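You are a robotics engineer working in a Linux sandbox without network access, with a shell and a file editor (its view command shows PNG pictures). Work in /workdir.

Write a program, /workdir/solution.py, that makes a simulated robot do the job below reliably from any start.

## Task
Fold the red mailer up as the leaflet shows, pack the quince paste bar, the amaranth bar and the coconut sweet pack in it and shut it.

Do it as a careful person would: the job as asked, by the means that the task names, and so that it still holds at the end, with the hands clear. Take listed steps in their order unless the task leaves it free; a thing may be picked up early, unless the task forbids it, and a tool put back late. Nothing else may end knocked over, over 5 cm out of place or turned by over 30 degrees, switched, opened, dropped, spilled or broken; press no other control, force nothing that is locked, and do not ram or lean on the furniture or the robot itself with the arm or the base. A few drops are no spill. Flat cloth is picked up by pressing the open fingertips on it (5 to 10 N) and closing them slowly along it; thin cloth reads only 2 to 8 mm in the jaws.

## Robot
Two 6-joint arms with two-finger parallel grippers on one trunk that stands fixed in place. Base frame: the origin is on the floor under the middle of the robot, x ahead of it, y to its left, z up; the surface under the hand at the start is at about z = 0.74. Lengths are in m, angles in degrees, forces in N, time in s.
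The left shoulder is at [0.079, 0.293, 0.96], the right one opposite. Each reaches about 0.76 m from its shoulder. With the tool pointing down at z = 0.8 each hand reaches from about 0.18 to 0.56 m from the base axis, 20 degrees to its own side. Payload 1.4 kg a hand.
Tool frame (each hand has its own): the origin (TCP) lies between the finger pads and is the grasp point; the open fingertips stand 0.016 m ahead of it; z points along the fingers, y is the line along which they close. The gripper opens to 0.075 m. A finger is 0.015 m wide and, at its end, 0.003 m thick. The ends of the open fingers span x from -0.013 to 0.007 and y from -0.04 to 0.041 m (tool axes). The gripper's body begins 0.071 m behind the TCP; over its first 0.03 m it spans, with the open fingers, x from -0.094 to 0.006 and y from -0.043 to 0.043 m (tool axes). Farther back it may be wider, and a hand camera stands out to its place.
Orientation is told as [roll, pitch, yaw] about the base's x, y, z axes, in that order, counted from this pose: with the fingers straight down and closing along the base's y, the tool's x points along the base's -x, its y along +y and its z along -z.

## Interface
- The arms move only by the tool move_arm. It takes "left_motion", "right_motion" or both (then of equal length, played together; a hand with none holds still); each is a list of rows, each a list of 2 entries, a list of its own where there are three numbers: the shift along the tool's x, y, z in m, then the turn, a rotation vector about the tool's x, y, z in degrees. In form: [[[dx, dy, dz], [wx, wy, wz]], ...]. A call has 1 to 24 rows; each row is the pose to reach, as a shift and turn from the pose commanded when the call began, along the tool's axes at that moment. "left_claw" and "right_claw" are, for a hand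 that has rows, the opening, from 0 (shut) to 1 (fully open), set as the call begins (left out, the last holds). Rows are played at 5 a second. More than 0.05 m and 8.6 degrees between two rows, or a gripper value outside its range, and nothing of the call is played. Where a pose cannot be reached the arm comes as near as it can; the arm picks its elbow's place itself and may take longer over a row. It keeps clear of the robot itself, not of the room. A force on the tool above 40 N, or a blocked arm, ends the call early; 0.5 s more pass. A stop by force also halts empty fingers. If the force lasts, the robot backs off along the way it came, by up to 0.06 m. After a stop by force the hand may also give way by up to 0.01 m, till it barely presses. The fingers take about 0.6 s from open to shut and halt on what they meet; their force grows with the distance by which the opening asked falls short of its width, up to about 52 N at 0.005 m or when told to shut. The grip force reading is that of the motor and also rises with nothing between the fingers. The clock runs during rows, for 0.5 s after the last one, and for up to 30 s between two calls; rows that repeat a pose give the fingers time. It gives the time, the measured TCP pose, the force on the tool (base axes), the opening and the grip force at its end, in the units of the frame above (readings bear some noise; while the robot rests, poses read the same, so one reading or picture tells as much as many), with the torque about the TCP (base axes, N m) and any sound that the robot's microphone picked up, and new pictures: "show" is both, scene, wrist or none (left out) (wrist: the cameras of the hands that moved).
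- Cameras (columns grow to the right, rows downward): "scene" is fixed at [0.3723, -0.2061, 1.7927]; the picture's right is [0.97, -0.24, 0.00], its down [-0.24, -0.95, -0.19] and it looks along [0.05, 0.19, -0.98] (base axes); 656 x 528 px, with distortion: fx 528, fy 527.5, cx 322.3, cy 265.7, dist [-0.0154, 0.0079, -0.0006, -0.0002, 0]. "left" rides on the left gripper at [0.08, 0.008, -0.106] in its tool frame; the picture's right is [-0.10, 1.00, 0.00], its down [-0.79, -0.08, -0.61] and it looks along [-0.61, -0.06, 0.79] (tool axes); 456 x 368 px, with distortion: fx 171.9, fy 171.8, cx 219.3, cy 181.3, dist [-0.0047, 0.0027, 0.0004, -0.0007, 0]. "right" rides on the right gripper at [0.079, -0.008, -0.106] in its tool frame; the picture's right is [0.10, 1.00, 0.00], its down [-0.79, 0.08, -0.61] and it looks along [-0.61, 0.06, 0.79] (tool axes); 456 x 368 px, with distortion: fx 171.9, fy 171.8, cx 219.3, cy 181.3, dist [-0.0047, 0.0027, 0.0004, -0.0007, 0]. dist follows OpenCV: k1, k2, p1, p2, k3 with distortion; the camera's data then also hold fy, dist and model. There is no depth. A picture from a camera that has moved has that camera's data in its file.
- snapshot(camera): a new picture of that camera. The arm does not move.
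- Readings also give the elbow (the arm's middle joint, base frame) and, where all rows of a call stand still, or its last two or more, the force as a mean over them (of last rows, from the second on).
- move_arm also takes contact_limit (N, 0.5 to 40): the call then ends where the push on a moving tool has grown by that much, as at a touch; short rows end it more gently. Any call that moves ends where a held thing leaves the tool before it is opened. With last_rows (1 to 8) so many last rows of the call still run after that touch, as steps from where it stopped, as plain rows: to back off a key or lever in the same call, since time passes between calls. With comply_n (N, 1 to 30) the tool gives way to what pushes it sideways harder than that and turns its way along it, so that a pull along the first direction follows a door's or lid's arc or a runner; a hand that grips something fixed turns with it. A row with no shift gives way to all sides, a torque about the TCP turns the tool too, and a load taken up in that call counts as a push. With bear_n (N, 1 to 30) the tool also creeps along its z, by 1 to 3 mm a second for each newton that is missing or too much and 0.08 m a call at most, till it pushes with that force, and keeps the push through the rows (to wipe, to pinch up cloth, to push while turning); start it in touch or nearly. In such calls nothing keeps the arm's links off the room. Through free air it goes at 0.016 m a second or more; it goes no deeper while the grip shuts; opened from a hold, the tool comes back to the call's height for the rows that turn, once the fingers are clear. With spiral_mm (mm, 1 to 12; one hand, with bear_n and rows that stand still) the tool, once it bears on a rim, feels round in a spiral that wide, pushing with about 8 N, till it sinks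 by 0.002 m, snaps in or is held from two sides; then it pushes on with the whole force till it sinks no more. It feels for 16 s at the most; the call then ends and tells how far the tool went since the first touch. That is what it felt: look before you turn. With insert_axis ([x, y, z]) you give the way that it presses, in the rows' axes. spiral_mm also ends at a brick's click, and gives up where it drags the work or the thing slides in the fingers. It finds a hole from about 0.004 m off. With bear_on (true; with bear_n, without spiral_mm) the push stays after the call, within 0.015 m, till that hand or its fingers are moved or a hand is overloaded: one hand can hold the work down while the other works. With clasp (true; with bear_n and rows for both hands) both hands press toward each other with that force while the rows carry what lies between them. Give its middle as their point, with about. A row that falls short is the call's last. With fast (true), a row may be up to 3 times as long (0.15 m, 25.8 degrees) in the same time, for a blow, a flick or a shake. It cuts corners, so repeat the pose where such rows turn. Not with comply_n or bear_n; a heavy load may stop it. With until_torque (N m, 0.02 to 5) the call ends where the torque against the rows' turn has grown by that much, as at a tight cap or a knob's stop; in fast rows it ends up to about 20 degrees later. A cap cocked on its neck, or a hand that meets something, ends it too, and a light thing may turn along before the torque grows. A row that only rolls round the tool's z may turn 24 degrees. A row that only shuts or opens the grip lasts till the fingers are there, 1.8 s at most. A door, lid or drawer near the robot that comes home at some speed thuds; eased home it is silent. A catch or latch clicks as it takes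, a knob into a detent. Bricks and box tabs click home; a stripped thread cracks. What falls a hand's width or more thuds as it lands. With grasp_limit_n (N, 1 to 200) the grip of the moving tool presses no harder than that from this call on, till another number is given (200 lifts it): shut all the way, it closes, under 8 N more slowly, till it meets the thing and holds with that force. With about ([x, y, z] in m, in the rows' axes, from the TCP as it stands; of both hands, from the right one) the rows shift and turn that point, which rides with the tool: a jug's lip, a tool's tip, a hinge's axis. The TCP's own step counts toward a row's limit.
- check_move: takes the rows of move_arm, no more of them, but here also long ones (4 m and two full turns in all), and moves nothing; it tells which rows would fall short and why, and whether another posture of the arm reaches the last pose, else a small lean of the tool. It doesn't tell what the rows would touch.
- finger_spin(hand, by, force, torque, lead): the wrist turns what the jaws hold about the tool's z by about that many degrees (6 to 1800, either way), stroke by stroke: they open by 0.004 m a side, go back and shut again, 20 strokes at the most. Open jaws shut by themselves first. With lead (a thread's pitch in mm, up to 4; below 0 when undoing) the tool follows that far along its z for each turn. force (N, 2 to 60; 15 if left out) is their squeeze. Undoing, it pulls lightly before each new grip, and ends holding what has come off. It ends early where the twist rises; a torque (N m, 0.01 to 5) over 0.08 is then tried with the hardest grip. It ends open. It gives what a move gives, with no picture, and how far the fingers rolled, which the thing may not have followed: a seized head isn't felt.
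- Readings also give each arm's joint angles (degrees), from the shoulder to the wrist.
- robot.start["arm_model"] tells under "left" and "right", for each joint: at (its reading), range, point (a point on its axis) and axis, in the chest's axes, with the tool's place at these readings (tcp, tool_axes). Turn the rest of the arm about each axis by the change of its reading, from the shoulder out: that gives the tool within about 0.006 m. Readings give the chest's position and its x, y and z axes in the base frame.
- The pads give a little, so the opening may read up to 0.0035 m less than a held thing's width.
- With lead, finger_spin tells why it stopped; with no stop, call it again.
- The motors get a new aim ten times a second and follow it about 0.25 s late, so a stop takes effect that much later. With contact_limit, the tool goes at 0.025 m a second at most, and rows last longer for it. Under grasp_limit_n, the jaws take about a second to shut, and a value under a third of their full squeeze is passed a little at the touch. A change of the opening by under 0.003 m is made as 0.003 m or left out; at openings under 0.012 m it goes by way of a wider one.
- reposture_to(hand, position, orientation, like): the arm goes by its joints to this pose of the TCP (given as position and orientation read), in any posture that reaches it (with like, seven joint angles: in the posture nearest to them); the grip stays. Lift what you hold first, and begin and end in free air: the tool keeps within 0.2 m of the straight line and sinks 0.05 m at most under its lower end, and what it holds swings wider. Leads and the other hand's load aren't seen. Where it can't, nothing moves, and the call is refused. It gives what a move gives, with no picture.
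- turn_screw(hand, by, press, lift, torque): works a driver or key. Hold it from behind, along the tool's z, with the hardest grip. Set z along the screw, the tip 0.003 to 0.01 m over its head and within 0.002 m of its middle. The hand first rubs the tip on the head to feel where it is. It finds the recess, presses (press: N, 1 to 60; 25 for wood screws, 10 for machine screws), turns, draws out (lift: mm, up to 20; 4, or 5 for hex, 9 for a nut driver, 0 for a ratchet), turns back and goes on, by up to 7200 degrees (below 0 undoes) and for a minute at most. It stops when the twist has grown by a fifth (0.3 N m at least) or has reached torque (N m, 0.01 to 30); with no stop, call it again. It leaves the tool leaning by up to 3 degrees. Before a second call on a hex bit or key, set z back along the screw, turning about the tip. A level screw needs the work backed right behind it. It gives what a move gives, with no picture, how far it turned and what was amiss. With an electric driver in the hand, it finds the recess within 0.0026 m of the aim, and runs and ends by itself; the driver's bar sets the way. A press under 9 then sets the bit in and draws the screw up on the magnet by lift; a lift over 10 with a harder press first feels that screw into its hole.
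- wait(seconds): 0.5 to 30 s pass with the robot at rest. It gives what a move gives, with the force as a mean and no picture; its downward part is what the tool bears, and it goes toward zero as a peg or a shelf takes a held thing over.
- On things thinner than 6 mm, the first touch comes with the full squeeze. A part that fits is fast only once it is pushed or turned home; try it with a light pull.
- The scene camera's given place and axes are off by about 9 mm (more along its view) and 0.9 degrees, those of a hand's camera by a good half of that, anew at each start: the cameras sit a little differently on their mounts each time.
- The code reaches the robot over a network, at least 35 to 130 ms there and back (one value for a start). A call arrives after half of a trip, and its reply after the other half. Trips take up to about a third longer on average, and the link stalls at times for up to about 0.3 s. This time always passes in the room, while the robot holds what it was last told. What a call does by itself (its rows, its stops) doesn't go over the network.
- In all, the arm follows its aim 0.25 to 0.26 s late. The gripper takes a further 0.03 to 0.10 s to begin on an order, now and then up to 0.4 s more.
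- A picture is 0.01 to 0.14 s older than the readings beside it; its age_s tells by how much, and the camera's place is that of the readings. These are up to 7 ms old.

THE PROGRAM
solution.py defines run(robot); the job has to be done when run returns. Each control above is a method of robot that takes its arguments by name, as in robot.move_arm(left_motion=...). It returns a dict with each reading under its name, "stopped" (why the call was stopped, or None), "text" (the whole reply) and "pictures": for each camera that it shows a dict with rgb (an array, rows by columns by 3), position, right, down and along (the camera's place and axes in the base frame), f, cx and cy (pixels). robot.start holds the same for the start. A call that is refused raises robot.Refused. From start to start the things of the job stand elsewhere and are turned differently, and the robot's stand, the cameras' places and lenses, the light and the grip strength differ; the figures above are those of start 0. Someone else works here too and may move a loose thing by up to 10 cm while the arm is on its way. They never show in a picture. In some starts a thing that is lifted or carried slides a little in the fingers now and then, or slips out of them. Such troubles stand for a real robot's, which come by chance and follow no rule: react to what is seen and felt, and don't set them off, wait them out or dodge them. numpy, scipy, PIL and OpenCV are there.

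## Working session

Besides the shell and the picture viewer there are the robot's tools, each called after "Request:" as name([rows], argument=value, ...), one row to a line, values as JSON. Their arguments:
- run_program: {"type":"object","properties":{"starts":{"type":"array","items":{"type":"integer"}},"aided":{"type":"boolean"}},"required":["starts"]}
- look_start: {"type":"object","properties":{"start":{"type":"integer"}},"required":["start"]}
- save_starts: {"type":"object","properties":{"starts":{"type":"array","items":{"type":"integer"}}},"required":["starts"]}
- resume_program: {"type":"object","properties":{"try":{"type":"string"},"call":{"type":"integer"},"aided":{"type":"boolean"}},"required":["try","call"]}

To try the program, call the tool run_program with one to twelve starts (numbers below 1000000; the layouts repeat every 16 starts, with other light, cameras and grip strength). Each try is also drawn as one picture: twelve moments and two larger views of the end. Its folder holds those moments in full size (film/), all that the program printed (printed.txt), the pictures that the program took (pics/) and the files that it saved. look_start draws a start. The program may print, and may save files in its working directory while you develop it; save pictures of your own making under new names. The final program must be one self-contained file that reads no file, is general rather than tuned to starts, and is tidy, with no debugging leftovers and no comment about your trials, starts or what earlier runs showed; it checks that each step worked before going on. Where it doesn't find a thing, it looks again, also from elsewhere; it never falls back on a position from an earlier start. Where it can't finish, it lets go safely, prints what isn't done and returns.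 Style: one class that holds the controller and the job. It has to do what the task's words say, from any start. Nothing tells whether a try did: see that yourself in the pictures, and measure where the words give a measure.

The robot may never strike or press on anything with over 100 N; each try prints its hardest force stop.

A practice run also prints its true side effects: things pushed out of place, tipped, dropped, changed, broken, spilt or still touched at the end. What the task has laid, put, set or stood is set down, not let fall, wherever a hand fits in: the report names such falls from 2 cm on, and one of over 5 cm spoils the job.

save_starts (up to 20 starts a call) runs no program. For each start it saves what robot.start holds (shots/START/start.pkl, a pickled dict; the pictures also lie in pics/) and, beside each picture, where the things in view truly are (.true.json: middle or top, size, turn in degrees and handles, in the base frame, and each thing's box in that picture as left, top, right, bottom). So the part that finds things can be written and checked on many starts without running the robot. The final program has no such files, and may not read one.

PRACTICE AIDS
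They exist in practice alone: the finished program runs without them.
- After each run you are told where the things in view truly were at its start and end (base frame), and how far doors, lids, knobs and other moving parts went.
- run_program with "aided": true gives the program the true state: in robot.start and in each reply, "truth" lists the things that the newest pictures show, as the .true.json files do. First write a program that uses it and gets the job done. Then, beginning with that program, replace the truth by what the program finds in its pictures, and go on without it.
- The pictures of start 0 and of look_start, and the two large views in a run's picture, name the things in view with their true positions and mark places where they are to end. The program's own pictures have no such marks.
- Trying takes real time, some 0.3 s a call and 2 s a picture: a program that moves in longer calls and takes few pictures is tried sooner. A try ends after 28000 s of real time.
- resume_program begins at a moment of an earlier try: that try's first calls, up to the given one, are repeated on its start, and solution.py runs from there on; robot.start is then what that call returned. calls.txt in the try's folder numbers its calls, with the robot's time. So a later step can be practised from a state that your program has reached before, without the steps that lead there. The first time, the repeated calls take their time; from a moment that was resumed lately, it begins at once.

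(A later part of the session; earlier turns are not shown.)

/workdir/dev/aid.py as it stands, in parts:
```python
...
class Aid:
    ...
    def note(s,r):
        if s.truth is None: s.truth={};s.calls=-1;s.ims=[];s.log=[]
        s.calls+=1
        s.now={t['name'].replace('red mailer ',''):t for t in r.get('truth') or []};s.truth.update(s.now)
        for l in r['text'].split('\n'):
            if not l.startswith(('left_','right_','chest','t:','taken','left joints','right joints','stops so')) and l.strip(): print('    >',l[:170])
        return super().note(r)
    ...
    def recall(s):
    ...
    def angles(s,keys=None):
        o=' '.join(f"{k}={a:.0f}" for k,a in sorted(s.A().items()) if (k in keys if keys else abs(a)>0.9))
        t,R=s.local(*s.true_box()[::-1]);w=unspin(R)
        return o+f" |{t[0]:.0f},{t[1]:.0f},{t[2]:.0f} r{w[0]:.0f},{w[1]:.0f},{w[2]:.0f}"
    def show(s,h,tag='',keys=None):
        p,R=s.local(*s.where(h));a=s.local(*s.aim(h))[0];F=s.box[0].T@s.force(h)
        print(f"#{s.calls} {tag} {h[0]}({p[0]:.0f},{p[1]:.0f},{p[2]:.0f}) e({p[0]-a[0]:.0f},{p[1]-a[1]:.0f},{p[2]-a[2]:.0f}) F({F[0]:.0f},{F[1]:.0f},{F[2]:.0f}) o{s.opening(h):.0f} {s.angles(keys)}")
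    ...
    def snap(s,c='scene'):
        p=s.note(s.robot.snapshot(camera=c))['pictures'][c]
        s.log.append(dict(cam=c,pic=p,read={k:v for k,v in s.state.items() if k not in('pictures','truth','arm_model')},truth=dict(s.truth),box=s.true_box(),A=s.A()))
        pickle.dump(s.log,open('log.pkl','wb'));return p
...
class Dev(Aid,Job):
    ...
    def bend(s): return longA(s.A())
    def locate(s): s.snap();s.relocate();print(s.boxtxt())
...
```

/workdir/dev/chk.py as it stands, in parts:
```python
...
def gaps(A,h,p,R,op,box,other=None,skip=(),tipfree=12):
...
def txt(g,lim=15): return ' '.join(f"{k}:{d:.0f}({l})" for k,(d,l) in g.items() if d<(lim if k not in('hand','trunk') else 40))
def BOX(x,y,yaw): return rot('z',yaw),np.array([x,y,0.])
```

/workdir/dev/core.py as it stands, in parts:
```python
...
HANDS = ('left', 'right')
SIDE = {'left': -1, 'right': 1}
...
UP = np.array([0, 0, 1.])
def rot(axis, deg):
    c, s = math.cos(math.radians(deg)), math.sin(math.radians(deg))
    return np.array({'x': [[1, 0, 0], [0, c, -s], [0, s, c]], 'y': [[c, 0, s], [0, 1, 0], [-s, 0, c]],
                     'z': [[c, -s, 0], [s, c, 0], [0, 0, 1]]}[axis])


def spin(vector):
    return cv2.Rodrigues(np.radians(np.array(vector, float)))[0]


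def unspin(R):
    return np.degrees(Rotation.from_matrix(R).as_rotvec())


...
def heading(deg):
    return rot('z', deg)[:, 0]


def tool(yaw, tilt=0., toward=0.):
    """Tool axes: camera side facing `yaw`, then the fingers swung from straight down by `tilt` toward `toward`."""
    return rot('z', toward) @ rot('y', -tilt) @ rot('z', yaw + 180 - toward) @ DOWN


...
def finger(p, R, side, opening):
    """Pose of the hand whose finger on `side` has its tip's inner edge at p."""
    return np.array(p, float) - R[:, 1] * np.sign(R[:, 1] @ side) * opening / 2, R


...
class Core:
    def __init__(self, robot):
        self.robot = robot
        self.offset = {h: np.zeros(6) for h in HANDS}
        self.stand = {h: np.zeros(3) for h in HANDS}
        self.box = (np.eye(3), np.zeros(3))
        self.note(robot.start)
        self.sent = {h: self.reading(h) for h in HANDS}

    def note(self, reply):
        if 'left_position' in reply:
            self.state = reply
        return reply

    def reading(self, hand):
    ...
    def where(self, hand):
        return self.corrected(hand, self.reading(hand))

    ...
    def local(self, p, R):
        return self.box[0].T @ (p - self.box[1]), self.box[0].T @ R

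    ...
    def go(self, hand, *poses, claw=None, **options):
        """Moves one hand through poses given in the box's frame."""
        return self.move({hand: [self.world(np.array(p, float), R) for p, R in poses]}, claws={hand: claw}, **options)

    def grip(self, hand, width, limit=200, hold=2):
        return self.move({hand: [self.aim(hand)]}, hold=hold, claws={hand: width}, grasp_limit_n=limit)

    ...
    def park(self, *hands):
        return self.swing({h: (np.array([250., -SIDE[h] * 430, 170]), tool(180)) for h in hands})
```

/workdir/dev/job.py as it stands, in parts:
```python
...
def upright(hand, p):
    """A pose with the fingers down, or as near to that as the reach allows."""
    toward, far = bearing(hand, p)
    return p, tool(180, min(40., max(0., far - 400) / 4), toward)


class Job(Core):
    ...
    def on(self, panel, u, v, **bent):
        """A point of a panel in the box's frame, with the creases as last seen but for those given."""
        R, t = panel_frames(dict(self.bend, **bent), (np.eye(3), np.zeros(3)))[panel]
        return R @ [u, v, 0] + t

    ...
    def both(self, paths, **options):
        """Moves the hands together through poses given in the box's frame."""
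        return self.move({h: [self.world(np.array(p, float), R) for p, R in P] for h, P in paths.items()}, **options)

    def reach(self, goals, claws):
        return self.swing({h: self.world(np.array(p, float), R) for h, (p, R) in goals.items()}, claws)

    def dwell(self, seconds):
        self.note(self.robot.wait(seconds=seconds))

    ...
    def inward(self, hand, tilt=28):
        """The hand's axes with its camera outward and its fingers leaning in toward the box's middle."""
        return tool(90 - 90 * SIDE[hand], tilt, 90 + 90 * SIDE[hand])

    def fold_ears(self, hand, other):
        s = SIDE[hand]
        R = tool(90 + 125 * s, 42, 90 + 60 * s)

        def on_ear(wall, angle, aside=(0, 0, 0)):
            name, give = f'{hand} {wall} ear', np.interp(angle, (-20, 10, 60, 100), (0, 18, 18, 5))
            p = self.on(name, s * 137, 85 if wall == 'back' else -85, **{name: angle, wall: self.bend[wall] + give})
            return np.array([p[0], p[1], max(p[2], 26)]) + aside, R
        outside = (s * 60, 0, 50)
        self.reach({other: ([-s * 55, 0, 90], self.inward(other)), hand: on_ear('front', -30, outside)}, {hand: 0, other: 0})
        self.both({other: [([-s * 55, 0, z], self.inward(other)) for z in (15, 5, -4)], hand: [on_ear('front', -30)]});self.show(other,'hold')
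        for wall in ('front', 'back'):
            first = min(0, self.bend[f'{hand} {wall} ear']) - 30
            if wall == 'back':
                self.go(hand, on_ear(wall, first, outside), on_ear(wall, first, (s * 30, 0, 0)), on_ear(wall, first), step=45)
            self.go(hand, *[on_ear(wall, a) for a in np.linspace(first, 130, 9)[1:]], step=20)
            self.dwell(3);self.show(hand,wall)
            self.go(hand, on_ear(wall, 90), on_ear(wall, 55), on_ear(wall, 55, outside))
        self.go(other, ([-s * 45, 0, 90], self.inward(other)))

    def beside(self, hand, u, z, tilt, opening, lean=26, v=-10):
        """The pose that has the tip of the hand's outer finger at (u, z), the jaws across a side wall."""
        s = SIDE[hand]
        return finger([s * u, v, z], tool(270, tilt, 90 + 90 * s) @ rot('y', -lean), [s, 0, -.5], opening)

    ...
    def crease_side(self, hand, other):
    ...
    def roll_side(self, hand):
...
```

```bash
cd /workdir; sed -i "s/print('    >',l\[:170\])/print('   >#',s.calls,l[:150])/" dev/aid.py; sed -n 98,126p runs/049_start12/calls.txt | tr '\n' ';'
cat > /tmp/h2.py <<'E'
import sys;sys.path.insert(0,'/workdir/dev')
from chk import *
box=BOX(380,0,-90)
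A=dict(B=92,L=-12,T=11,F=77,lbe=-45,rbe=-45,rfe=75,lfe=0)
R0=tool(270,58,180);R=tool(215,42,150)
Hold=('left',[-55,0,3],tool(180,28,0),0)
print('holder',txt(gaps(A,*Hold,box,skip=('base',)),30))
def mix(k): return spin(k*unspin(R@R0.T))@R0
for p,RR,e in (([175,115,60],R0,-45),([122,115,27],R0,-45),([126,85,27],R0,-20),([128,55,27],R0,20),([126,40,27],mix(.3),40),([112,24,27],mix(.7),70),([92,18,27],R,100),([68,27,27],R,130)):
    print(p,txt(gaps(dict(A,rbe=e),'right',p,RR,0,box,Hold),20))
E
python3 /tmp/h2.py
```

```text
98 151.1 s move_arm;99 152.7 s move_arm;100 152.8 s snapshot;101 154.8 s move_arm;102 154.9 s snapshot;103 157.0 s move_arm;104 158.6 s move_arm;105 161.0 s move_arm;106 164.6 s wait;107 166.2 s move_arm;108 168.1 s move_arm;109 170.5 s move_arm;110 174.1 s wait;111 175.7 s move_arm;112 177.1 s move_arm;113 177.2 s snapshot;114 179.9 s move_arm;115 181.5 s move_arm;116 183.9 s move_arm;117 187.5 s wait;118 189.1 s move_arm;119 190.9 s move_arm;120 193.3 s move_arm;121 197.0 s wait;122 198.6 s move_arm;123 200.0 s move_arm;124 202.2 s move_arm;125 202.3 s snapshot;holder table:10(fin+1) F:30(body) B:19(body) L:12(body) T:27(body) lbe:21(body) lw:10(body)
[175, 115, 60] 
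[122, 115, 27] rbe:10(fin+1)
[126, 85, 27] rbe:-0(fin-1)
[128, 55, 27] rbe:4(fin+1)
[126, 40, 27] rbe:3(fin+1)
[112, 24, 27] rbe:3(fin+1)
[92, 18, 27] rfe:7(fin-1) rbe:5(fin+1)
[68, 27, 27] B:12(fin+1) rfe:5(fin-1) rbe:2(fin+1) rw:4(body)
```

```bash
cd /workdir; python3 - <<'E'
s=open('dev/job.py').read()
a=s.index("    def fold_ears");b=s.index("    def beside")
s=s[:a]+'''    def fold_ears(self, hand, other):
        s = SIDE[hand]
        slant, level = tool(90 + 125 * s, 42, 90 + 60 * s), tool(270, 58, 90 + 90 * s)

        def on_ear(wall, angle, aside=(0, 0, 0)):
            name, give = f'{hand} {wall} ear', np.interp(angle, (-20, 10, 60, 100), (0, 18, 18, 5))
            p = self.on(name, s * 137, 85 if wall == 'back' else -85, **{name: angle, wall: self.bend[wall] + give})
            return np.array([p[0], p[1], max(p[2], 27)]) + aside, slant
        outside = (s * 60, 0, 50)
        self.reach({other: ([-s * 55, -10, 90], self.inward(other)), hand: on_ear('front', -35, outside)}, {hand: 0, other: 0})
        self.both({other: [([-s * 55, -10, z], self.inward(other)) for z in (15, 5, -4)], hand: [on_ear('front', -35)]});self.show(other,'hold')
        behind = [([s * u, v, z], level) for u, v, z in ((200, 60, 60), (185, 118, 45), (122, 118, 27), (128, 55, 27))]
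        for wall, approach, first in (('front', [], -15), ('back', behind, 50)):
            self.go(hand, *approach, *[on_ear(wall, a) for a in np.linspace(first, 130, int((130 - first) / 20) + 1)], step=30)
            self.dwell(2);self.show(hand,wall)
            self.go(hand, on_ear(wall, 90), on_ear(wall, 55), on_ear(wall, 55, outside))
        self.go(other, ([-s * 45, -10, 90], self.inward(other)))

'''+s[b:]
open('dev/job.py','w').write(s)
E
cat > solution.py <<'E'
import sys,time
sys.path.insert(0,'/workdir/dev')
from aid import *
def run(robot):
    b=Dev(robot,F=10,T=9)
    sh=b.show;b.show=lambda h,t='':sh(h,t,['F','B','L','lbe','rbe']) if t in('back','off') else 0
    b.fold_ears('right','left');b.locate()
    b.fold_ears('left','right')
    b.park('left','right');b.locate();print(b.calls,b.angles())
    if min(b.A()[k] for k in('lfe','rfe','lbe','rbe'))<50: return
    K=['F','B','ro','rt','ri','rfe','rbe'];b.show=lambda h,t='':sh(h,t,K)
    b.crease_side('right','left')
    b.roll_side('right');b.snap('right');b.snap('left')
    b.go('right',b.beside('right',99,18,0,10),claw=0,grasp_limit_n=15,hold=5);b.show('right','15N');b.snap('left')
    b.grip('right',0,200,4);b.show('right','52N');b.snap('left');b.snap()
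    b.grip('right',50,200,4);b.show('right','open');b.snap('left');b.snap()
E
```

```text
(no output)
```

Request:
resume_program(try="049_start12", call=102, aided=true)

```text
start 12: the program ran to its end; ended at 234 s after 49 calls; force stops 0; side effects: sweets box front is still touched; picture: runs/050_start12/film.png
truly, at the start (base frame, m): red mailer middle [0.386, 0.015, 0.741], turned -84.0 degrees; quince paste bar middle [0.333, 0.281, 0.75], turned -149.0 degrees; red mailer inside top [0.39, 0.016, 0.743], turned -84.0 degrees; amaranth bar middle [0.581, 0.278, 0.749], turned 22.0 degrees; coconut sweet pack middle [0.531, -0.208, 0.749], turned -17.0 degrees; red mailer right front ear middle [0.314, -0.115, 0.741], turned to -0.0 degrees (shut 90.0, open 0.0); red mailer right outer wall middle [0.401, -0.112, 0.741], turned to -0.0 degrees (shut 90.0, open 0.0); red mailer right wall top middle [0.404, -0.144, 0.741], turned to 0.0 degrees (shut 90.0, open 0.0); red mailer right inner wall middle [0.408, -0.175, 0.741], turned to 0.0 degrees (shut 90.0, open 0.0); red mailer front wall middle [0.299, 0.005, 0.741], turned to 0.0 degrees (shut 90.0, open 0.0); red mailer right back ear middle [0.486, -0.096, 0.741], turned to 0.0 degrees (shut 90.0, open 0.0); red mailer left front ear middle [0.287, 0.126, 0.741], turned to -0.0 degrees (shut 90.0, open 0.0); red mailer left inner wall middle [0.365, 0.206, 0.741], turned to 0.0 degrees (shut 90.0, open 0.0); red mailer left wall top middle [0.369, 0.174, 0.741], turned to 0.0 degrees (shut 90.0, open 0.0); red mailer left outer wall middle [0.372, 0.142, 0.741], turned to -0.0 degrees (shut 90.0, open 0.0); red mailer back wall middle [0.474, 0.025, 0.741], turned to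 -0.0 degrees (shut 90.0, open 0.0)
truly, at the end (base frame, m): red mailer middle [0.394, -0.004, 0.742], turned -89.0 degrees; quince paste bar middle [0.333, 0.281, 0.75], turned -149.0 degrees; red mailer inside top [0.398, -0.004, 0.743], turned -89.0 degrees; amaranth bar middle [0.581, 0.278, 0.749], turned 22.0 degrees; coconut sweet pack middle [0.558, -0.218, 0.749], turned -44.0 degrees; red mailer right front ear middle [0.361, -0.1, 0.77], turned to 89.5 degrees (shut 90.0, open 0.0); red mailer right outer wall middle [0.395, -0.103, 0.771], turned to 89.8 degrees (shut 90.0, open 0.0); red mailer right inner wall middle [0.395, -0.096, 0.773], turned to 109.1 degrees (shut 90.0, open 0.0); red mailer right wall top middle [0.395, -0.1, 0.801], turned to 69.5 degrees (shut 90.0, open 0.0); red mailer left front ear middle [0.357, 0.097, 0.77], turned to 75.3 degrees (shut 90.0, open 0.0); red mailer front wall middle [0.333, -0.005, 0.77], turned to 87.2 degrees (shut 90.0, open 0.0); red mailer right back ear middle [0.431, -0.099, 0.771], turned to 89.5 degrees (shut 90.0, open 0.0); red mailer left outer wall middle [0.392, 0.123, 0.742], turned to 0.6 degrees (shut 90.0, open 0.0); red mailer left back ear middle [0.429, 0.099, 0.771], turned to 73.2 degrees (shut 90.0, open 0.0); red mailer left wall top middle [0.391, 0.155, 0.742], turned to -0.0 degrees (shut 90.0, open 0.0); red mailer back wall middle [0.455, -0.003, 0.771], turned to 84.8 degrees (shut 90.0, open 0.0)
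truly, parts that move: red mailer right front ear turns from 90 (shut) to 0 (open) degrees: -0 at the start, -10.5 to 133 on the way, 89.5 at the end; red mailer right outer wall turns from 90 (shut) to 0 (open) degrees: -0 at the start, -0 to 90.5 on the way, 89.8 at the end; red mailer right wall top turns from 90 (shut) to 0 (open) degrees: 0 at the start, 0 to 91 on the way, 69.5 at the end; red mailer right inner wall turns from 90 (shut) to 0 (open) degrees: 0 at the start, 0 to 109.2 on the way, 109.1 at the end; red mailer front wall turns from 90 (shut) to 0 (open) degrees: 0 at the start, 0 to 139.8 on the way, 87.2 at the end; red mailer right back ear turns from 90 (shut) to 0 (open) degrees: 0 at the start, -77 to 130.5 on the way, 89.5 at the end; red mailer left front ear turns from 90 (shut) to 0 (open) degrees: -0 at the start, -10.5 to 136 on the way, 75.3 at the end; red mailer left inner wall turns from 90 (shut) to 0 (open) degrees: 0 at the start, 0 to 0 on the way, -0 at the end
#9 back r(69,22,27) e(1,-3,-0) F(1,-2,1) o0 B=89 F=74 L=-12 lbe=-44 rbe=130 |0,-0,0 r-0,-0,-0
box 381,-5 yaw -90.4
#20 back l(-68,22,27) e(0,-2,0) F(-1,-2,1) o0 B=89 F=74 L=-13 lbe=132 rbe=72 |-1,0,0 r-0,0,0
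box 381,-4 yaw -90.2
24 B=89 F=74 L=-14 T=11 lbe=73 lfe=75 rbe=72 rfe=74 |0,0,0 r-0,-0,-0
#28 pinch l(-53,-58,37) e(2,1,2) F(-0,-2,1) o3 B=87 F=89 rbe=72 rfe=74 ri=0 ro=0 rt=0 |1,3,0 r-0,0,-0
#29 lift l(-53,-60,59) e(2,-1,-1) F(-0,-0,-1) o3 B=87 F=80 rbe=72 rfe=74 ri=0 ro=0 rt=0 |-1,-1,11 r-10,0,-0
#30 under r(197,-38,20) e(3,-2,-1) F(1,0,-2) o30 B=87 F=80 rbe=72 rfe=74 ri=0 ro=2 rt=1 |-2,-1,11 r-9,1,-0
#32 up r(92,-11,117) e(2,-1,0) F(0,-2,0) o30 B=87 F=87 rbe=87 rfe=88 ri=7 ro=80 rt=22 |2,12,1 r-0,-0,1
#33 over r(39,-9,82) e(1,1,4) F(1,1,2) o30 B=81 F=87 rbe=94 rfe=90 ri=16 ro=90 rt=70 |2,11,1 r0,-0,1
#34 off r(161,-11,93) e(2,-1,1) F(-0,-3,1) o30 B=81 F=87 rbe=77 rfe=83 ri=3 ro=44 rt=33 |2,11,1 r0,-0,1
#36 backed r(93,-9,87) e(4,1,2) F(9,-2,3) o75 B=81 F=87 rbe=91 rfe=91 ri=2 ro=90 rt=33 |1,12,0 r0,0,1
#37 rolled r(74,-8,51) e(1,2,3) F(2,-2,2) o52 B=82 F=87 rbe=94 rfe=90 ri=29 ro=90 rt=78 |0,12,0 r0,-0,1
#38 down r(80,-7,39) e(1,3,4) F(-0,-0,4) o40 B=83 F=87 rbe=94 rfe=90 ri=46 ro=90 rt=82 |0,12,0 r0,-0,1
#39 down r(89,-8,26) e(2,2,4) F(-1,1,4) o24 B=84 F=87 rbe=90 rfe=89 ri=68 ro=89 rt=91 |0,12,0 r0,0,1
#42 15N r(91,-7,24) e(-3,3,6) F(-0,-2,14) o21 B=85 F=87 rbe=90 rfe=90 ri=72 ro=90 rt=90 |0,12,0 r0,0,1
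#44 52N r(96,-7,23) e(2,3,5) F(2,-4,13) o8 B=85 F=87 rbe=90 rfe=90 ri=109 ro=90 rt=71 |0,12,0 r0,0,1
#47 open r(96,-12,19) e(2,-2,1) F(-0,0,1) o50 B=85 F=87 rbe=90 rfe=90 ri=109 ro=90 rt=70 |0,12,1 r0,-0,1
```

```bash
cd /workdir
cat > solution.py <<'E'
import sys,time
sys.path.insert(0,'/workdir/dev')
from aid import *
def run(robot):
    b=Dev(robot,F=10,T=9)
    K=['F','B','ro','rt','ri','rfe','rbe'];sh=b.show;b.show=lambda h,t='':sh(h,t,K)
    print([k for k in b.state if k not in('pictures',)])
    b.go('right',b.beside('right',112,30,0,30),claw=30);b.show('right','up')
    b.go('right',b.beside('right',99,30,0,8),claw=0,grasp_limit_n=15,hold=4);b.show('right','pinch')
    b.go('right',b.beside('right',99,20,0,8),step=3);b.show('right','drag')
    b.go('right',b.beside('right',99,10,0,8),step=3);b.show('right','drag')
    b.go('right',b.beside('right',112,25,0,30),b.beside('right',112,80,0,30),claw=30,grasp_limit_n=200);b.show('right','open')
    R=tool(0,20,180)
    b.go('right',([95,-10,85],tool(320,20,130)),([95,-10,75],R),claw=0)
    for z in (62,56,50,45): 
        b.go('right',([95-(62-z)*.3,-10,z],R),step=3);b.show('right',str(z))
    print(b.state['text'])
    b.go('right',([95,-10,90],R));b.show('right','off');b.snap('right');b.snap('left')
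E
```

```text
(no output)
```

Request:
resume_program(try="050_start12", call=149, aided=true)

```text
start 12: the program ran to its end; ended at 250 s after 14 calls; force stops 0; side effects: sweets box front is still touched; picture: runs/051_start12/film.png
truly, at the start (base frame, m): red mailer middle [0.386, 0.015, 0.741], turned -84.0 degrees; quince paste bar middle [0.333, 0.281, 0.75], turned -149.0 degrees; red mailer inside top [0.39, 0.016, 0.743], turned -84.0 degrees; amaranth bar middle [0.581, 0.278, 0.749], turned 22.0 degrees; coconut sweet pack middle [0.531, -0.208, 0.749], turned -17.0 degrees; red mailer right front ear middle [0.314, -0.115, 0.741], turned to -0.0 degrees (shut 90.0, open 0.0); red mailer right outer wall middle [0.401, -0.112, 0.741], turned to -0.0 degrees (shut 90.0, open 0.0); red mailer right wall top middle [0.404, -0.144, 0.741], turned to 0.0 degrees (shut 90.0, open 0.0); red mailer right inner wall middle [0.408, -0.175, 0.741], turned to 0.0 degrees (shut 90.0, open 0.0); red mailer front wall middle [0.299, 0.005, 0.741], turned to 0.0 degrees (shut 90.0, open 0.0); red mailer right back ear middle [0.486, -0.096, 0.741], turned to 0.0 degrees (shut 90.0, open 0.0); red mailer left front ear middle [0.287, 0.126, 0.741], turned to -0.0 degrees (shut 90.0, open 0.0); red mailer left inner wall middle [0.365, 0.206, 0.741], turned to 0.0 degrees (shut 90.0, open 0.0); red mailer left wall top middle [0.369, 0.174, 0.741], turned to 0.0 degrees (shut 90.0, open 0.0); red mailer left outer wall middle [0.372, 0.142, 0.741], turned to -0.0 degrees (shut 90.0, open 0.0); red mailer back wall middle [0.474, 0.025, 0.741], turned to -0.0 degrees (shut 90.0, open 0.0)
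truly, at the end (base frame, m): red mailer middle [0.393, -0.005, 0.742], turned -89.0 degrees; quince paste bar middle [0.333, 0.281, 0.75], turned -149.0 degrees; red mailer inside top [0.397, -0.005, 0.743], turned -89.0 degrees; amaranth bar middle [0.581, 0.278, 0.749], turned 22.0 degrees; coconut sweet pack middle [0.558, -0.218, 0.749], turned -44.0 degrees; red mailer right wall top middle [0.395, -0.1, 0.8], turned to 79.8 degrees (shut 90.0, open 0.0); red mailer left front ear middle [0.357, 0.096, 0.77], turned to 75.3 degrees (shut 90.0, open 0.0); red mailer front wall middle [0.333, -0.006, 0.77], turned to 87.5 degrees (shut 90.0, open 0.0); red mailer right inner wall middle [0.395, -0.096, 0.772], turned to 99.4 degrees (shut 90.0, open 0.0); red mailer right outer wall middle [0.395, -0.104, 0.771], turned to 89.6 degrees (shut 90.0, open 0.0); red mailer right back ear middle [0.428, -0.1, 0.77], turned to 89.5 degrees (shut 90.0, open 0.0); red mailer left outer wall middle [0.392, 0.122, 0.742], turned to 0.6 degrees (shut 90.0, open 0.0); red mailer right lid wing middle [0.471, -0.112, 0.856], turned to 0.4 degrees (shut 90.0, open 0.0); red mailer left back ear middle [0.427, 0.098, 0.77], turned to 73.2 degrees (shut 90.0, open 0.0); red mailer left wall top middle [0.391, 0.155, 0.742], turned to -0.0 degrees (shut 90.0, open 0.0); red mailer back wall middle [0.453, -0.004, 0.771], turned to 88.0 degrees (shut 90.0, open 0.0)
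truly, parts that move: red mailer right front ear turns from 90 (shut) to 0 (open) degrees: -0 at the start, -0.4 to 133 on the way, 89.5 at the end; red mailer right outer wall turns from 90 (shut) to 0 (open) degrees: -0 at the start, -0 to 90.5 on the way, 89.6 at the end; red mailer right wall top turns from 90 (shut) to 0 (open) degrees: 0 at the start, 0 to 91 on the way, 79.8 at the end; red mailer right inner wall turns from 90 (shut) to 0 (open) degrees: 0 at the start, 0 to 109.6 on the way, 99.4 at the end; red mailer front wall turns from 90 (shut) to 0 (open) degrees: 0 at the start, 0 to 89.4 on the way, 87.5 at the end; red mailer right back ear turns from 90 (shut) to 0 (open) degrees: 0 at the start, -43.7 to 130.5 on the way, 89.5 at the end; red mailer left front ear turns from 90 (shut) to 0 (open) degrees: -0 at the start, -0.4 to 136 on the way, 75.3 at the end; red mailer left inner wall turns from 90 (shut) to 0 (open) degrees: 0 at the start, 0 to 0 on the way, -0 at the end
['stopped', 'text', 't', 'left_position', 'left_orientation', 'left_ft_force', 'left_mean force', 'left_wrist_torque', 'left_opening', 'left_grip_force', 'left_joint angles', 'left_elbow', 'right_position', 'right_orientation', 'right_ft_force', 'right_mean force', 'right_wrist_torque', 'right_opening', 'right_grip_force', 'right_joint angles', 'right_elbow', "right joints allow a turn about the tool's z of", 'chest position', 'chest axes', 'truth', 'arm_model']
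#2 up r(99,-12,30) e(2,-2,0) F(-1,-0,-2) o30 B=85 F=87 rbe=90 rfe=90 ri=109 ro=90 rt=70 |0,12,1 r0,-0,1
#3 pinch r(96,-12,31) e(1,-2,1) F(-0,0,-0) o10 B=85 F=87 rbe=90 rfe=90 ri=110 ro=90 rt=69 |1,12,0 r0,-0,1
   ># 4 heard: click, click
#4 drag r(97,-10,24) e(2,-0,4) F(1,-2,13) o9 B=87 F=87 rbe=90 rfe=90 ri=100 ro=90 rt=80 |1,12,0 r0,-0,1
#5 drag r(97,-9,17) e(2,1,7) F(1,-3,16) o9 B=88 F=87 rbe=90 rfe=90 ri=100 ro=90 rt=80 |1,12,0 r0,0,1
#6 open r(99,-11,79) e(2,-1,-1) F(0,0,-2) o30 B=88 F=87 rbe=90 rfe=90 ri=99 ro=90 rt=80 |1,12,1 r0,-0,1
#8 62 r(97,-12,63) e(2,-2,1) F(1,-0,2) o0 B=88 F=87 rbe=90 rfe=90 ri=99 ro=90 rt=80 |1,12,1 r0,-0,1
#9 56 r(96,-12,61) e(3,-2,5) F(2,-2,11) o0 B=88 F=87 rbe=90 rfe=90 ri=99 ro=90 rt=80 |1,12,0 r0,0,1
#10 50 r(95,-13,59) e(4,-3,9) F(5,-3,25) o0 B=88 F=87 rbe=90 rfe=90 ri=99 ro=90 rt=80 |1,12,0 r0,0,1
#11 45 r(96,-15,55) e(6,-5,10) F(5,-3,30) o0 B=88 F=87 rbe=90 rfe=90 ri=99 ro=90 rt=80 |1,12,0 r0,0,1
t: 249.2
left_position: [0.3277, 0.0681, 0.7852]
left_orientation: [-5.3, -26.9, -84.0]
left_ft_force: [-0.1, 1.2, 7.7]
left_wrist_torque: [0.08, -0.12, 0.17]
left_opening: 0.0027
left_grip_force: 53.2
left_joint angles: [34.9, 26.5, 0.0, 120.2, 19.2, 66.4, -47.4]
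left_elbow: [0.1729, 0.2212, 1.1962]
right_position: [0.3633, -0.0998, 0.8137]
right_orientation: [0.0, -22.5, 87.1]
right_ft_force: [-3.0, -5.4, 29.7]
right_wrist_torque: [-0.13, 0.16, 0.03]
right_opening: 0.0
right_grip_force: 38.9
right_joint angles: [30.4, 24.0, 0.0, 114.8, 28.5, 71.3, -54.6]
right_elbow: [0.1699, -0.2351, 1.2009]
right joints allow a turn about the tool's z of: [180.0, -60.0]
chest position: [-0.0004, -0.0001, 0.96]
chest axes: [[1.0, 0.0, 0.0005], [0.0, 1.0, 0.0], [-0.0005, 0.0, 1.0]]
#12 off r(97,-13,90) e(2,-3,-0) F(-1,-0,-2) o0 B=88 F=88 rbe=90 rfe=90 ri=99 ro=90 rt=80 |1,12,1 r0,-0,1
```

```bash
cd /workdir
python3 - <<'E'
s=open('dev/core.py').read()
s=s.replace("""        if 'left_position' in reply:
            self.state = reply
""","""        if 'left_position' in reply:
            self.state = reply
        self.clicks += sum(line.count('click') for line in reply['text'].splitlines() if line.startswith('heard'))
""").replace("        self.box = (np.eye(3), np.zeros(3))\n","        self.box = (np.eye(3), np.zeros(3))\n        self.clicks = 0\n")
open('dev/core.py','w').write(s)
s=open('dev/job.py').read()
a=s.index("    def beside")
s=s[:a]+'''    def beside(self, hand, u, z, tilt, opening, lean=24, v=-15):
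        """The pose that has the tip of the hand's outer finger at (u, z), the jaws across a side wall."""
        s = SIDE[hand]
        return finger([s * u, v, z], tool(270, tilt, 90 + 90 * s) @ rot('y', -lean), [s, 0, -.5], opening)

    def take_front(self, hand):
        """Pinches the front wall on the hand's own side and holds it upright."""
        s, R = SIDE[hand], self.inward(hand)
        top = self.on('front', s * 55, -117)
        self.go(hand, (top + 25 * UP, R), ([s * 55, (top[1] - 59) / 2, 35], R), ([s * 55, -61, 35], R), claw=36, grasp_limit_n=200)
        self.go(hand, ([s * 55, -59, 35], R), claw=0, hold=3)

    def let_go(self, hand):
        p, R = self.local(*self.where(hand))
        self.go(hand, (p, R), (p, R), (p + 75 * UP, R), claw=36, grasp_limit_n=200)

    def crease_side(self, hand, other):
        s, holder = SIDE[hand], self.inward(other)

        def at(u, z, lean=24):
            return self.beside(hand, u, z, 55, 30, lean, -32)

        def around(u, z, radius, angle, lean=24):
            return at(*(np.array([u, z]) + radius * heading(angle)[:2]), lean=lean)
        self.reach({other: ([-s * 55, -70, 110], holder), hand: at(238, 40, 0)}, {hand: 30, other: 36})
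        self.take_front(other);self.show(other,'pinch')
        self.both({other: [([-s * 55, -59, 60], holder)], hand: [at(238, 8, 0)]}, step=20, hold=1);self.show(other,'lift')
        self.go(hand, at(203, 8, 0), step=15);self.show(hand,'under')
        self.go(other, ([-s * 55, -59, 31], holder), step=15)
        self.go(hand, around(98, 0, 106, 12, 0), *[around(98, 0, 105, a, min(24, a / 2)) for a in (30, 50, 70, 90)],
                *[around(90, 58, 44, a) for a in (120, 145, 165)], step=20)
        self.show(hand,'over')
        self.go(hand, at(70, 98), at(120, 100), at(168, 80))
        self.show(hand,'off')

    def roll_side(self, hand):
        def at(*args):
            return self.beside(hand, *args)
        self.go(hand, at(168, 75, 75, 75), at(165, 48, 75, 75), claw=75)
        self.go(hand, at(99, 48, 75, 75), step=20);self.show(hand,'backed')
        self.go(hand, at(99, 48, 68, 52), at(99, 48, 0, 52), claw=52);self.show(hand,'rolled')
        self.go(hand, at(99, 35, 0, 40), claw=40, step=8);self.show(hand,'down')
        self.go(hand, at(99, 24, 0, 24), claw=24, step=8);self.show(hand,'down')
        self.clicks = 0
        self.go(hand, at(99, 24, 0, 9), claw=0, hold=3);self.show(hand,'shut')
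        for _ in range(3):
            if self.clicks >= 2:
                break
            self.go(hand, at(104, 32, 0, 20), claw=20, hold=1)
            self.go(hand, at(99, 32, 0, 9), claw=0, grasp_limit_n=16, hold=3)
            self.go(hand, at(99, 17, 0, 9), step=4);self.show(hand,'drag')
        self.go(hand, at(110, 28, 0, 30), at(110, 100, 0, 30), claw=30, grasp_limit_n=200)
        return self.clicks >= 2
'''
open('dev/job.py','w').write(s)
E
cat > solution.py <<'E'
import sys,time
sys.path.insert(0,'/workdir/dev')
from aid import *
def run(robot):
    b=Dev(robot,F=10,T=9);sh=b.show
    for h,o in (HANDS[::-1],HANDS):
        K=['F','B']+[h[0]+k for k in 'oti'];b.show=lambda h,t='':sh(h,t,K)
        b.crease_side(h,o)
        print(b.roll_side(h));b.let_go(o);b.locate()
    b.park('left','right');b.locate();print(b.calls,b.angles())
E
```

```text
(no output)
```

Request:
resume_program(try="050_start12", call=126, aided=true)

```text
start 12: the program ran to its end; ended at 285 s after 55 calls; force stops 0; side effects: none; picture: runs/052_start12/film.png
truly, at the start (base frame, m): red mailer middle [0.386, 0.015, 0.741], turned -84.0 degrees; quince paste bar middle [0.333, 0.281, 0.75], turned -149.0 degrees; red mailer inside top [0.39, 0.016, 0.743], turned -84.0 degrees; amaranth bar middle [0.581, 0.278, 0.749], turned 22.0 degrees; coconut sweet pack middle [0.531, -0.208, 0.749], turned -17.0 degrees; red mailer right front ear middle [0.314, -0.115, 0.741], turned to -0.0 degrees (shut 90.0, open 0.0); red mailer right outer wall middle [0.401, -0.112, 0.741], turned to -0.0 degrees (shut 90.0, open 0.0); red mailer right wall top middle [0.404, -0.144, 0.741], turned to 0.0 degrees (shut 90.0, open 0.0); red mailer right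 inner wall middle [0.408, -0.175, 0.741], turned to 0.0 degrees (shut 90.0, open 0.0); red mailer front wall middle [0.299, 0.005, 0.741], turned to 0.0 degrees (shut 90.0, open 0.0); red mailer right back ear middle [0.486, -0.096, 0.741], turned to 0.0 degrees (shut 90.0, open 0.0); red mailer left front ear middle [0.287, 0.126, 0.741], turned to -0.0 degrees (shut 90.0, open 0.0); red mailer left inner wall middle [0.365, 0.206, 0.741], turned to 0.0 degrees (shut 90.0, open 0.0); red mailer left wall top middle [0.369, 0.174, 0.741], turned to 0.0 degrees (shut 90.0, open 0.0); red mailer left outer wall middle [0.372, 0.142, 0.741], turned to -0.0 degrees (shut 90.0, open 0.0); red mailer back wall middle [0.474, 0.025, 0.741], turned to -0.0 degrees (shut 90.0, open 0.0)
truly, at the end (base frame, m): red mailer middle [0.382, -0.005, 0.741], turned -91.0 degrees; quince paste bar middle [0.333, 0.28, 0.75], turned -149.0 degrees; red mailer inside top [0.386, -0.005, 0.743], turned -91.0 degrees; amaranth bar middle [0.581, 0.278, 0.749], turned 22.0 degrees; coconut sweet pack middle [0.558, -0.218, 0.749], turned -44.0 degrees; red mailer right inner wall middle [0.38, -0.192, 0.761], turned to -1.1 degrees (shut 90.0, open 0.0); red mailer left inner wall middle [0.383, 0.182, 0.762], turned to -1.0 degrees (shut 90.0, open 0.0); red mailer right wall top middle [0.38, -0.164, 0.746], turned to 26.7 degrees (shut 90.0, open 0.0); red mailer left wall top middle [0.383, 0.154, 0.746], turned to 28.4 degrees (shut 90.0, open 0.0); red mailer right front ear middle [0.339, -0.113, 0.772], turned to 58.5 degrees (shut 90.0, open 0.0); red mailer left front ear middle [0.341, 0.104, 0.773], turned to 59.8 degrees (shut 90.0, open 0.0); red mailer right outer wall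 middle [0.381, -0.132, 0.743], turned to 2.4 degrees (shut 90.0, open 0.0); red mailer left outer wall middle [0.383, 0.123, 0.743], turned to 2.9 degrees (shut 90.0, open 0.0); red mailer right lid wing middle [0.462, -0.114, 0.855], turned to 0.4 degrees (shut 90.0, open 0.0); red mailer right back ear middle [0.417, -0.108, 0.771], turned to 72.0 degrees (shut 90.0, open 0.0); red mailer left lid wing middle [0.464, 0.103, 0.855], turned to 0.1 degrees (shut 90.0, open 0.0)
truly, parts that move: red mailer right front ear turns from 90 (shut) to 0 (open) degrees: -0 at the start, -0.4 to 133 on the way, 58.5 at the end; red mailer right outer wall turns from 90 (shut) to 0 (open) degrees: -0 at the start, -0 to 5.1 on the way, 2.4 at the end; red mailer right wall top turns from 90 (shut) to 0 (open) degrees: 0 at the start, 0 to 26.7 on the way, 26.7 at the end; red mailer right inner wall turns from 90 (shut) to 0 (open) degrees: 0 at the start, -1.2 to 2.6 on the way, -1.1 at the end; red mailer front wall turns from 90 (shut) to 0 (open) degrees: 0 at the start, 0 to 90.1 on the way, 80.5 at the end; red mailer right back ear turns from 90 (shut) to 0 (open) degrees: 0 at the start, -43.7 to 130.5 on the way, 72 at the end; red mailer left front ear turns from 90 (shut) to 0 (open) degrees: -0 at the start, -0.4 to 136 on the way, 59.8 at the end; red mailer left inner wall turns from 90 (shut) to 0 (open) degrees: 0 at the start, -1 to 2.7 on the way, -1 at the end
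) e(2,1,3) F(-0,-1,1) o3 B=87 F=89 ri=0 ro=0 rt=0 |1,2,0 r-0,-0,-1
#5 lift l(-54,-60,60) e(1,-1,0) F(1,1,-0) o3 B=87 F=79 ri=0 ro=0 rt=0 |-1,-2,12 r-11,0,-0
#6 under r(197,-33,20) e(3,-1,-0) F(4,2,-3) o30 B=87 F=80 ri=0 ro=2 rt=0 |-4,-2,12 r-9,1,-0
#8 over r(40,-34,83) e(2,-2,1) F(1,-2,2) o30 B=87 F=89 ri=3 ro=2 rt=3 |-1,0,1 r0,-0,-0
#9 off r(160,-33,94) e(1,-1,1) F(-1,-1,1) o30 B=87 F=90 ri=-1 ro=2 rt=27 |-1,0,1 r0,0,-0
#11 backed r(92,-16,86) e(2,-1,2) F(1,0,2) o75 B=87 F=90 ri=-1 ro=2 rt=27 |-1,0,1 r0,0,-0
#12 rolled r(74,-17,50) e(1,-2,2) F(2,-2,0) o52 B=87 F=90 ri=-1 ro=2 rt=27 |-1,1,1 r0,0,-0
#13 down r(80,-17,37) e(1,-2,2) F(-1,0,1) o40 B=87 F=90 ri=-1 ro=2 rt=27 |-1,1,1 r0,0,-0
#14 down r(88,-15,27) e(1,0,3) F(-1,-0,2) o24 B=87 F=90 ri=-1 ro=2 rt=27 |-0,1,1 r0,0,-0
#15 shut r(96,-17,24) e(2,-2,0) F(-2,2,-1) o0 B=87 F=90 ri=-1 ro=2 rt=27 |-0,1,1 r0,0,-0
#18 drag r(95,-16,19) e(0,-1,2) F(-0,-1,2) o0 B=87 F=90 ri=-1 ro=2 rt=27 |-0,1,1 r0,0,-0
#21 drag r(95,-15,19) e(0,-0,2) F(-1,-1,1) o0 B=87 F=90 ri=-1 ro=2 rt=27 |-0,1,1 r0,0,-0
#24 drag r(95,-15,19) e(0,-0,2) F(-0,1,2) o0 B=87 F=90 ri=-1 ro=2 rt=27 |-0,1,1 r0,0,-0
False
box 382,-5 yaw -90.4
#30 pinch r(56,-61,36) e(1,-2,1) F(1,-2,1) o3 B=86 F=90 li=-0 lo=0 lt=-0 |-1,-3,1 r-0,0,0
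#31 lift r(57,-61,60) e(2,-2,-0) F(0,1,-0) o3 B=86 F=78 li=-0 lo=0 lt=-0 |0,-4,12 r-12,0,0
#32 under l(-195,-33,19) e(-0,-1,-1) F(-2,1,1) o30 B=86 F=80 li=0 lo=2 lt=1 |5,-5,12 r-11,-1,0
#34 over l(-38,-35,81) e(1,-3,-0) F(-1,-1,3) o30 B=86 F=89 li=3 lo=3 lt=3 |1,-0,0 r0,0,-0
#35 off l(-158,-34,93) e(1,-2,0) F(1,1,-1) o30 B=86 F=90 li=-1 lo=3 lt=28 |1,-0,0 r0,0,-0
#37 backed l(-89,-17,85) e(0,-2,0) F(-1,-1,1) o74 B=86 F=90 li=-1 lo=3 lt=28 |1,-0,0 r0,0,-0
#38 rolled l(-72,-17,48) e(1,-2,0) F(-3,-3,1) o52 B=86 F=90 li=-1 lo=3 lt=28 |1,-0,0 r0,0,-0
#39 down l(-79,-16,35) e(0,-1,0) F(-2,-3,1) o40 B=86 F=90 li=-1 lo=3 lt=28 |1,-0,0 r0,0,-0
#40 down l(-86,-15,25) e(1,-0,1) F(1,-0,1) o24 B=86 F=90 li=-1 lo=3 lt=28 |1,-0,0 r0,0,-0
#41 shut l(-94,-17,23) e(0,-2,-1) F(2,1,-1) o0 B=86 F=90 li=-1 lo=3 lt=28 |1,-0,0 r0,0,-0
#44 drag l(-94,-16,18) e(1,-1,1) F(0,-0,1) o0 B=86 F=90 li=-1 lo=3 lt=28 |0,-0,0 r0,0,-0
#47 drag l(-94,-16,19) e(0,-1,2) F(0,-0,1) o0 B=86 F=90 li=-1 lo=3 lt=28 |0,-0,0 r0,-0,-0
#50 drag l(-94,-15,19) e(1,-0,2) F(-0,-0,2) o0 B=86 F=90 li=-1 lo=3 lt=28 |0,-0,0 r0,-0,-0
False
box 382,-5 yaw -90.5
box 382,-5 yaw -90.6
55 B=86 F=80 L=-13 T=11 lbe=73 lfe=60 li=-1 lo=3 lt=28 rbe=72 rfe=58 ri=-1 ro=2 rt=27 |0,0,0 r-0,-0,-0
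```

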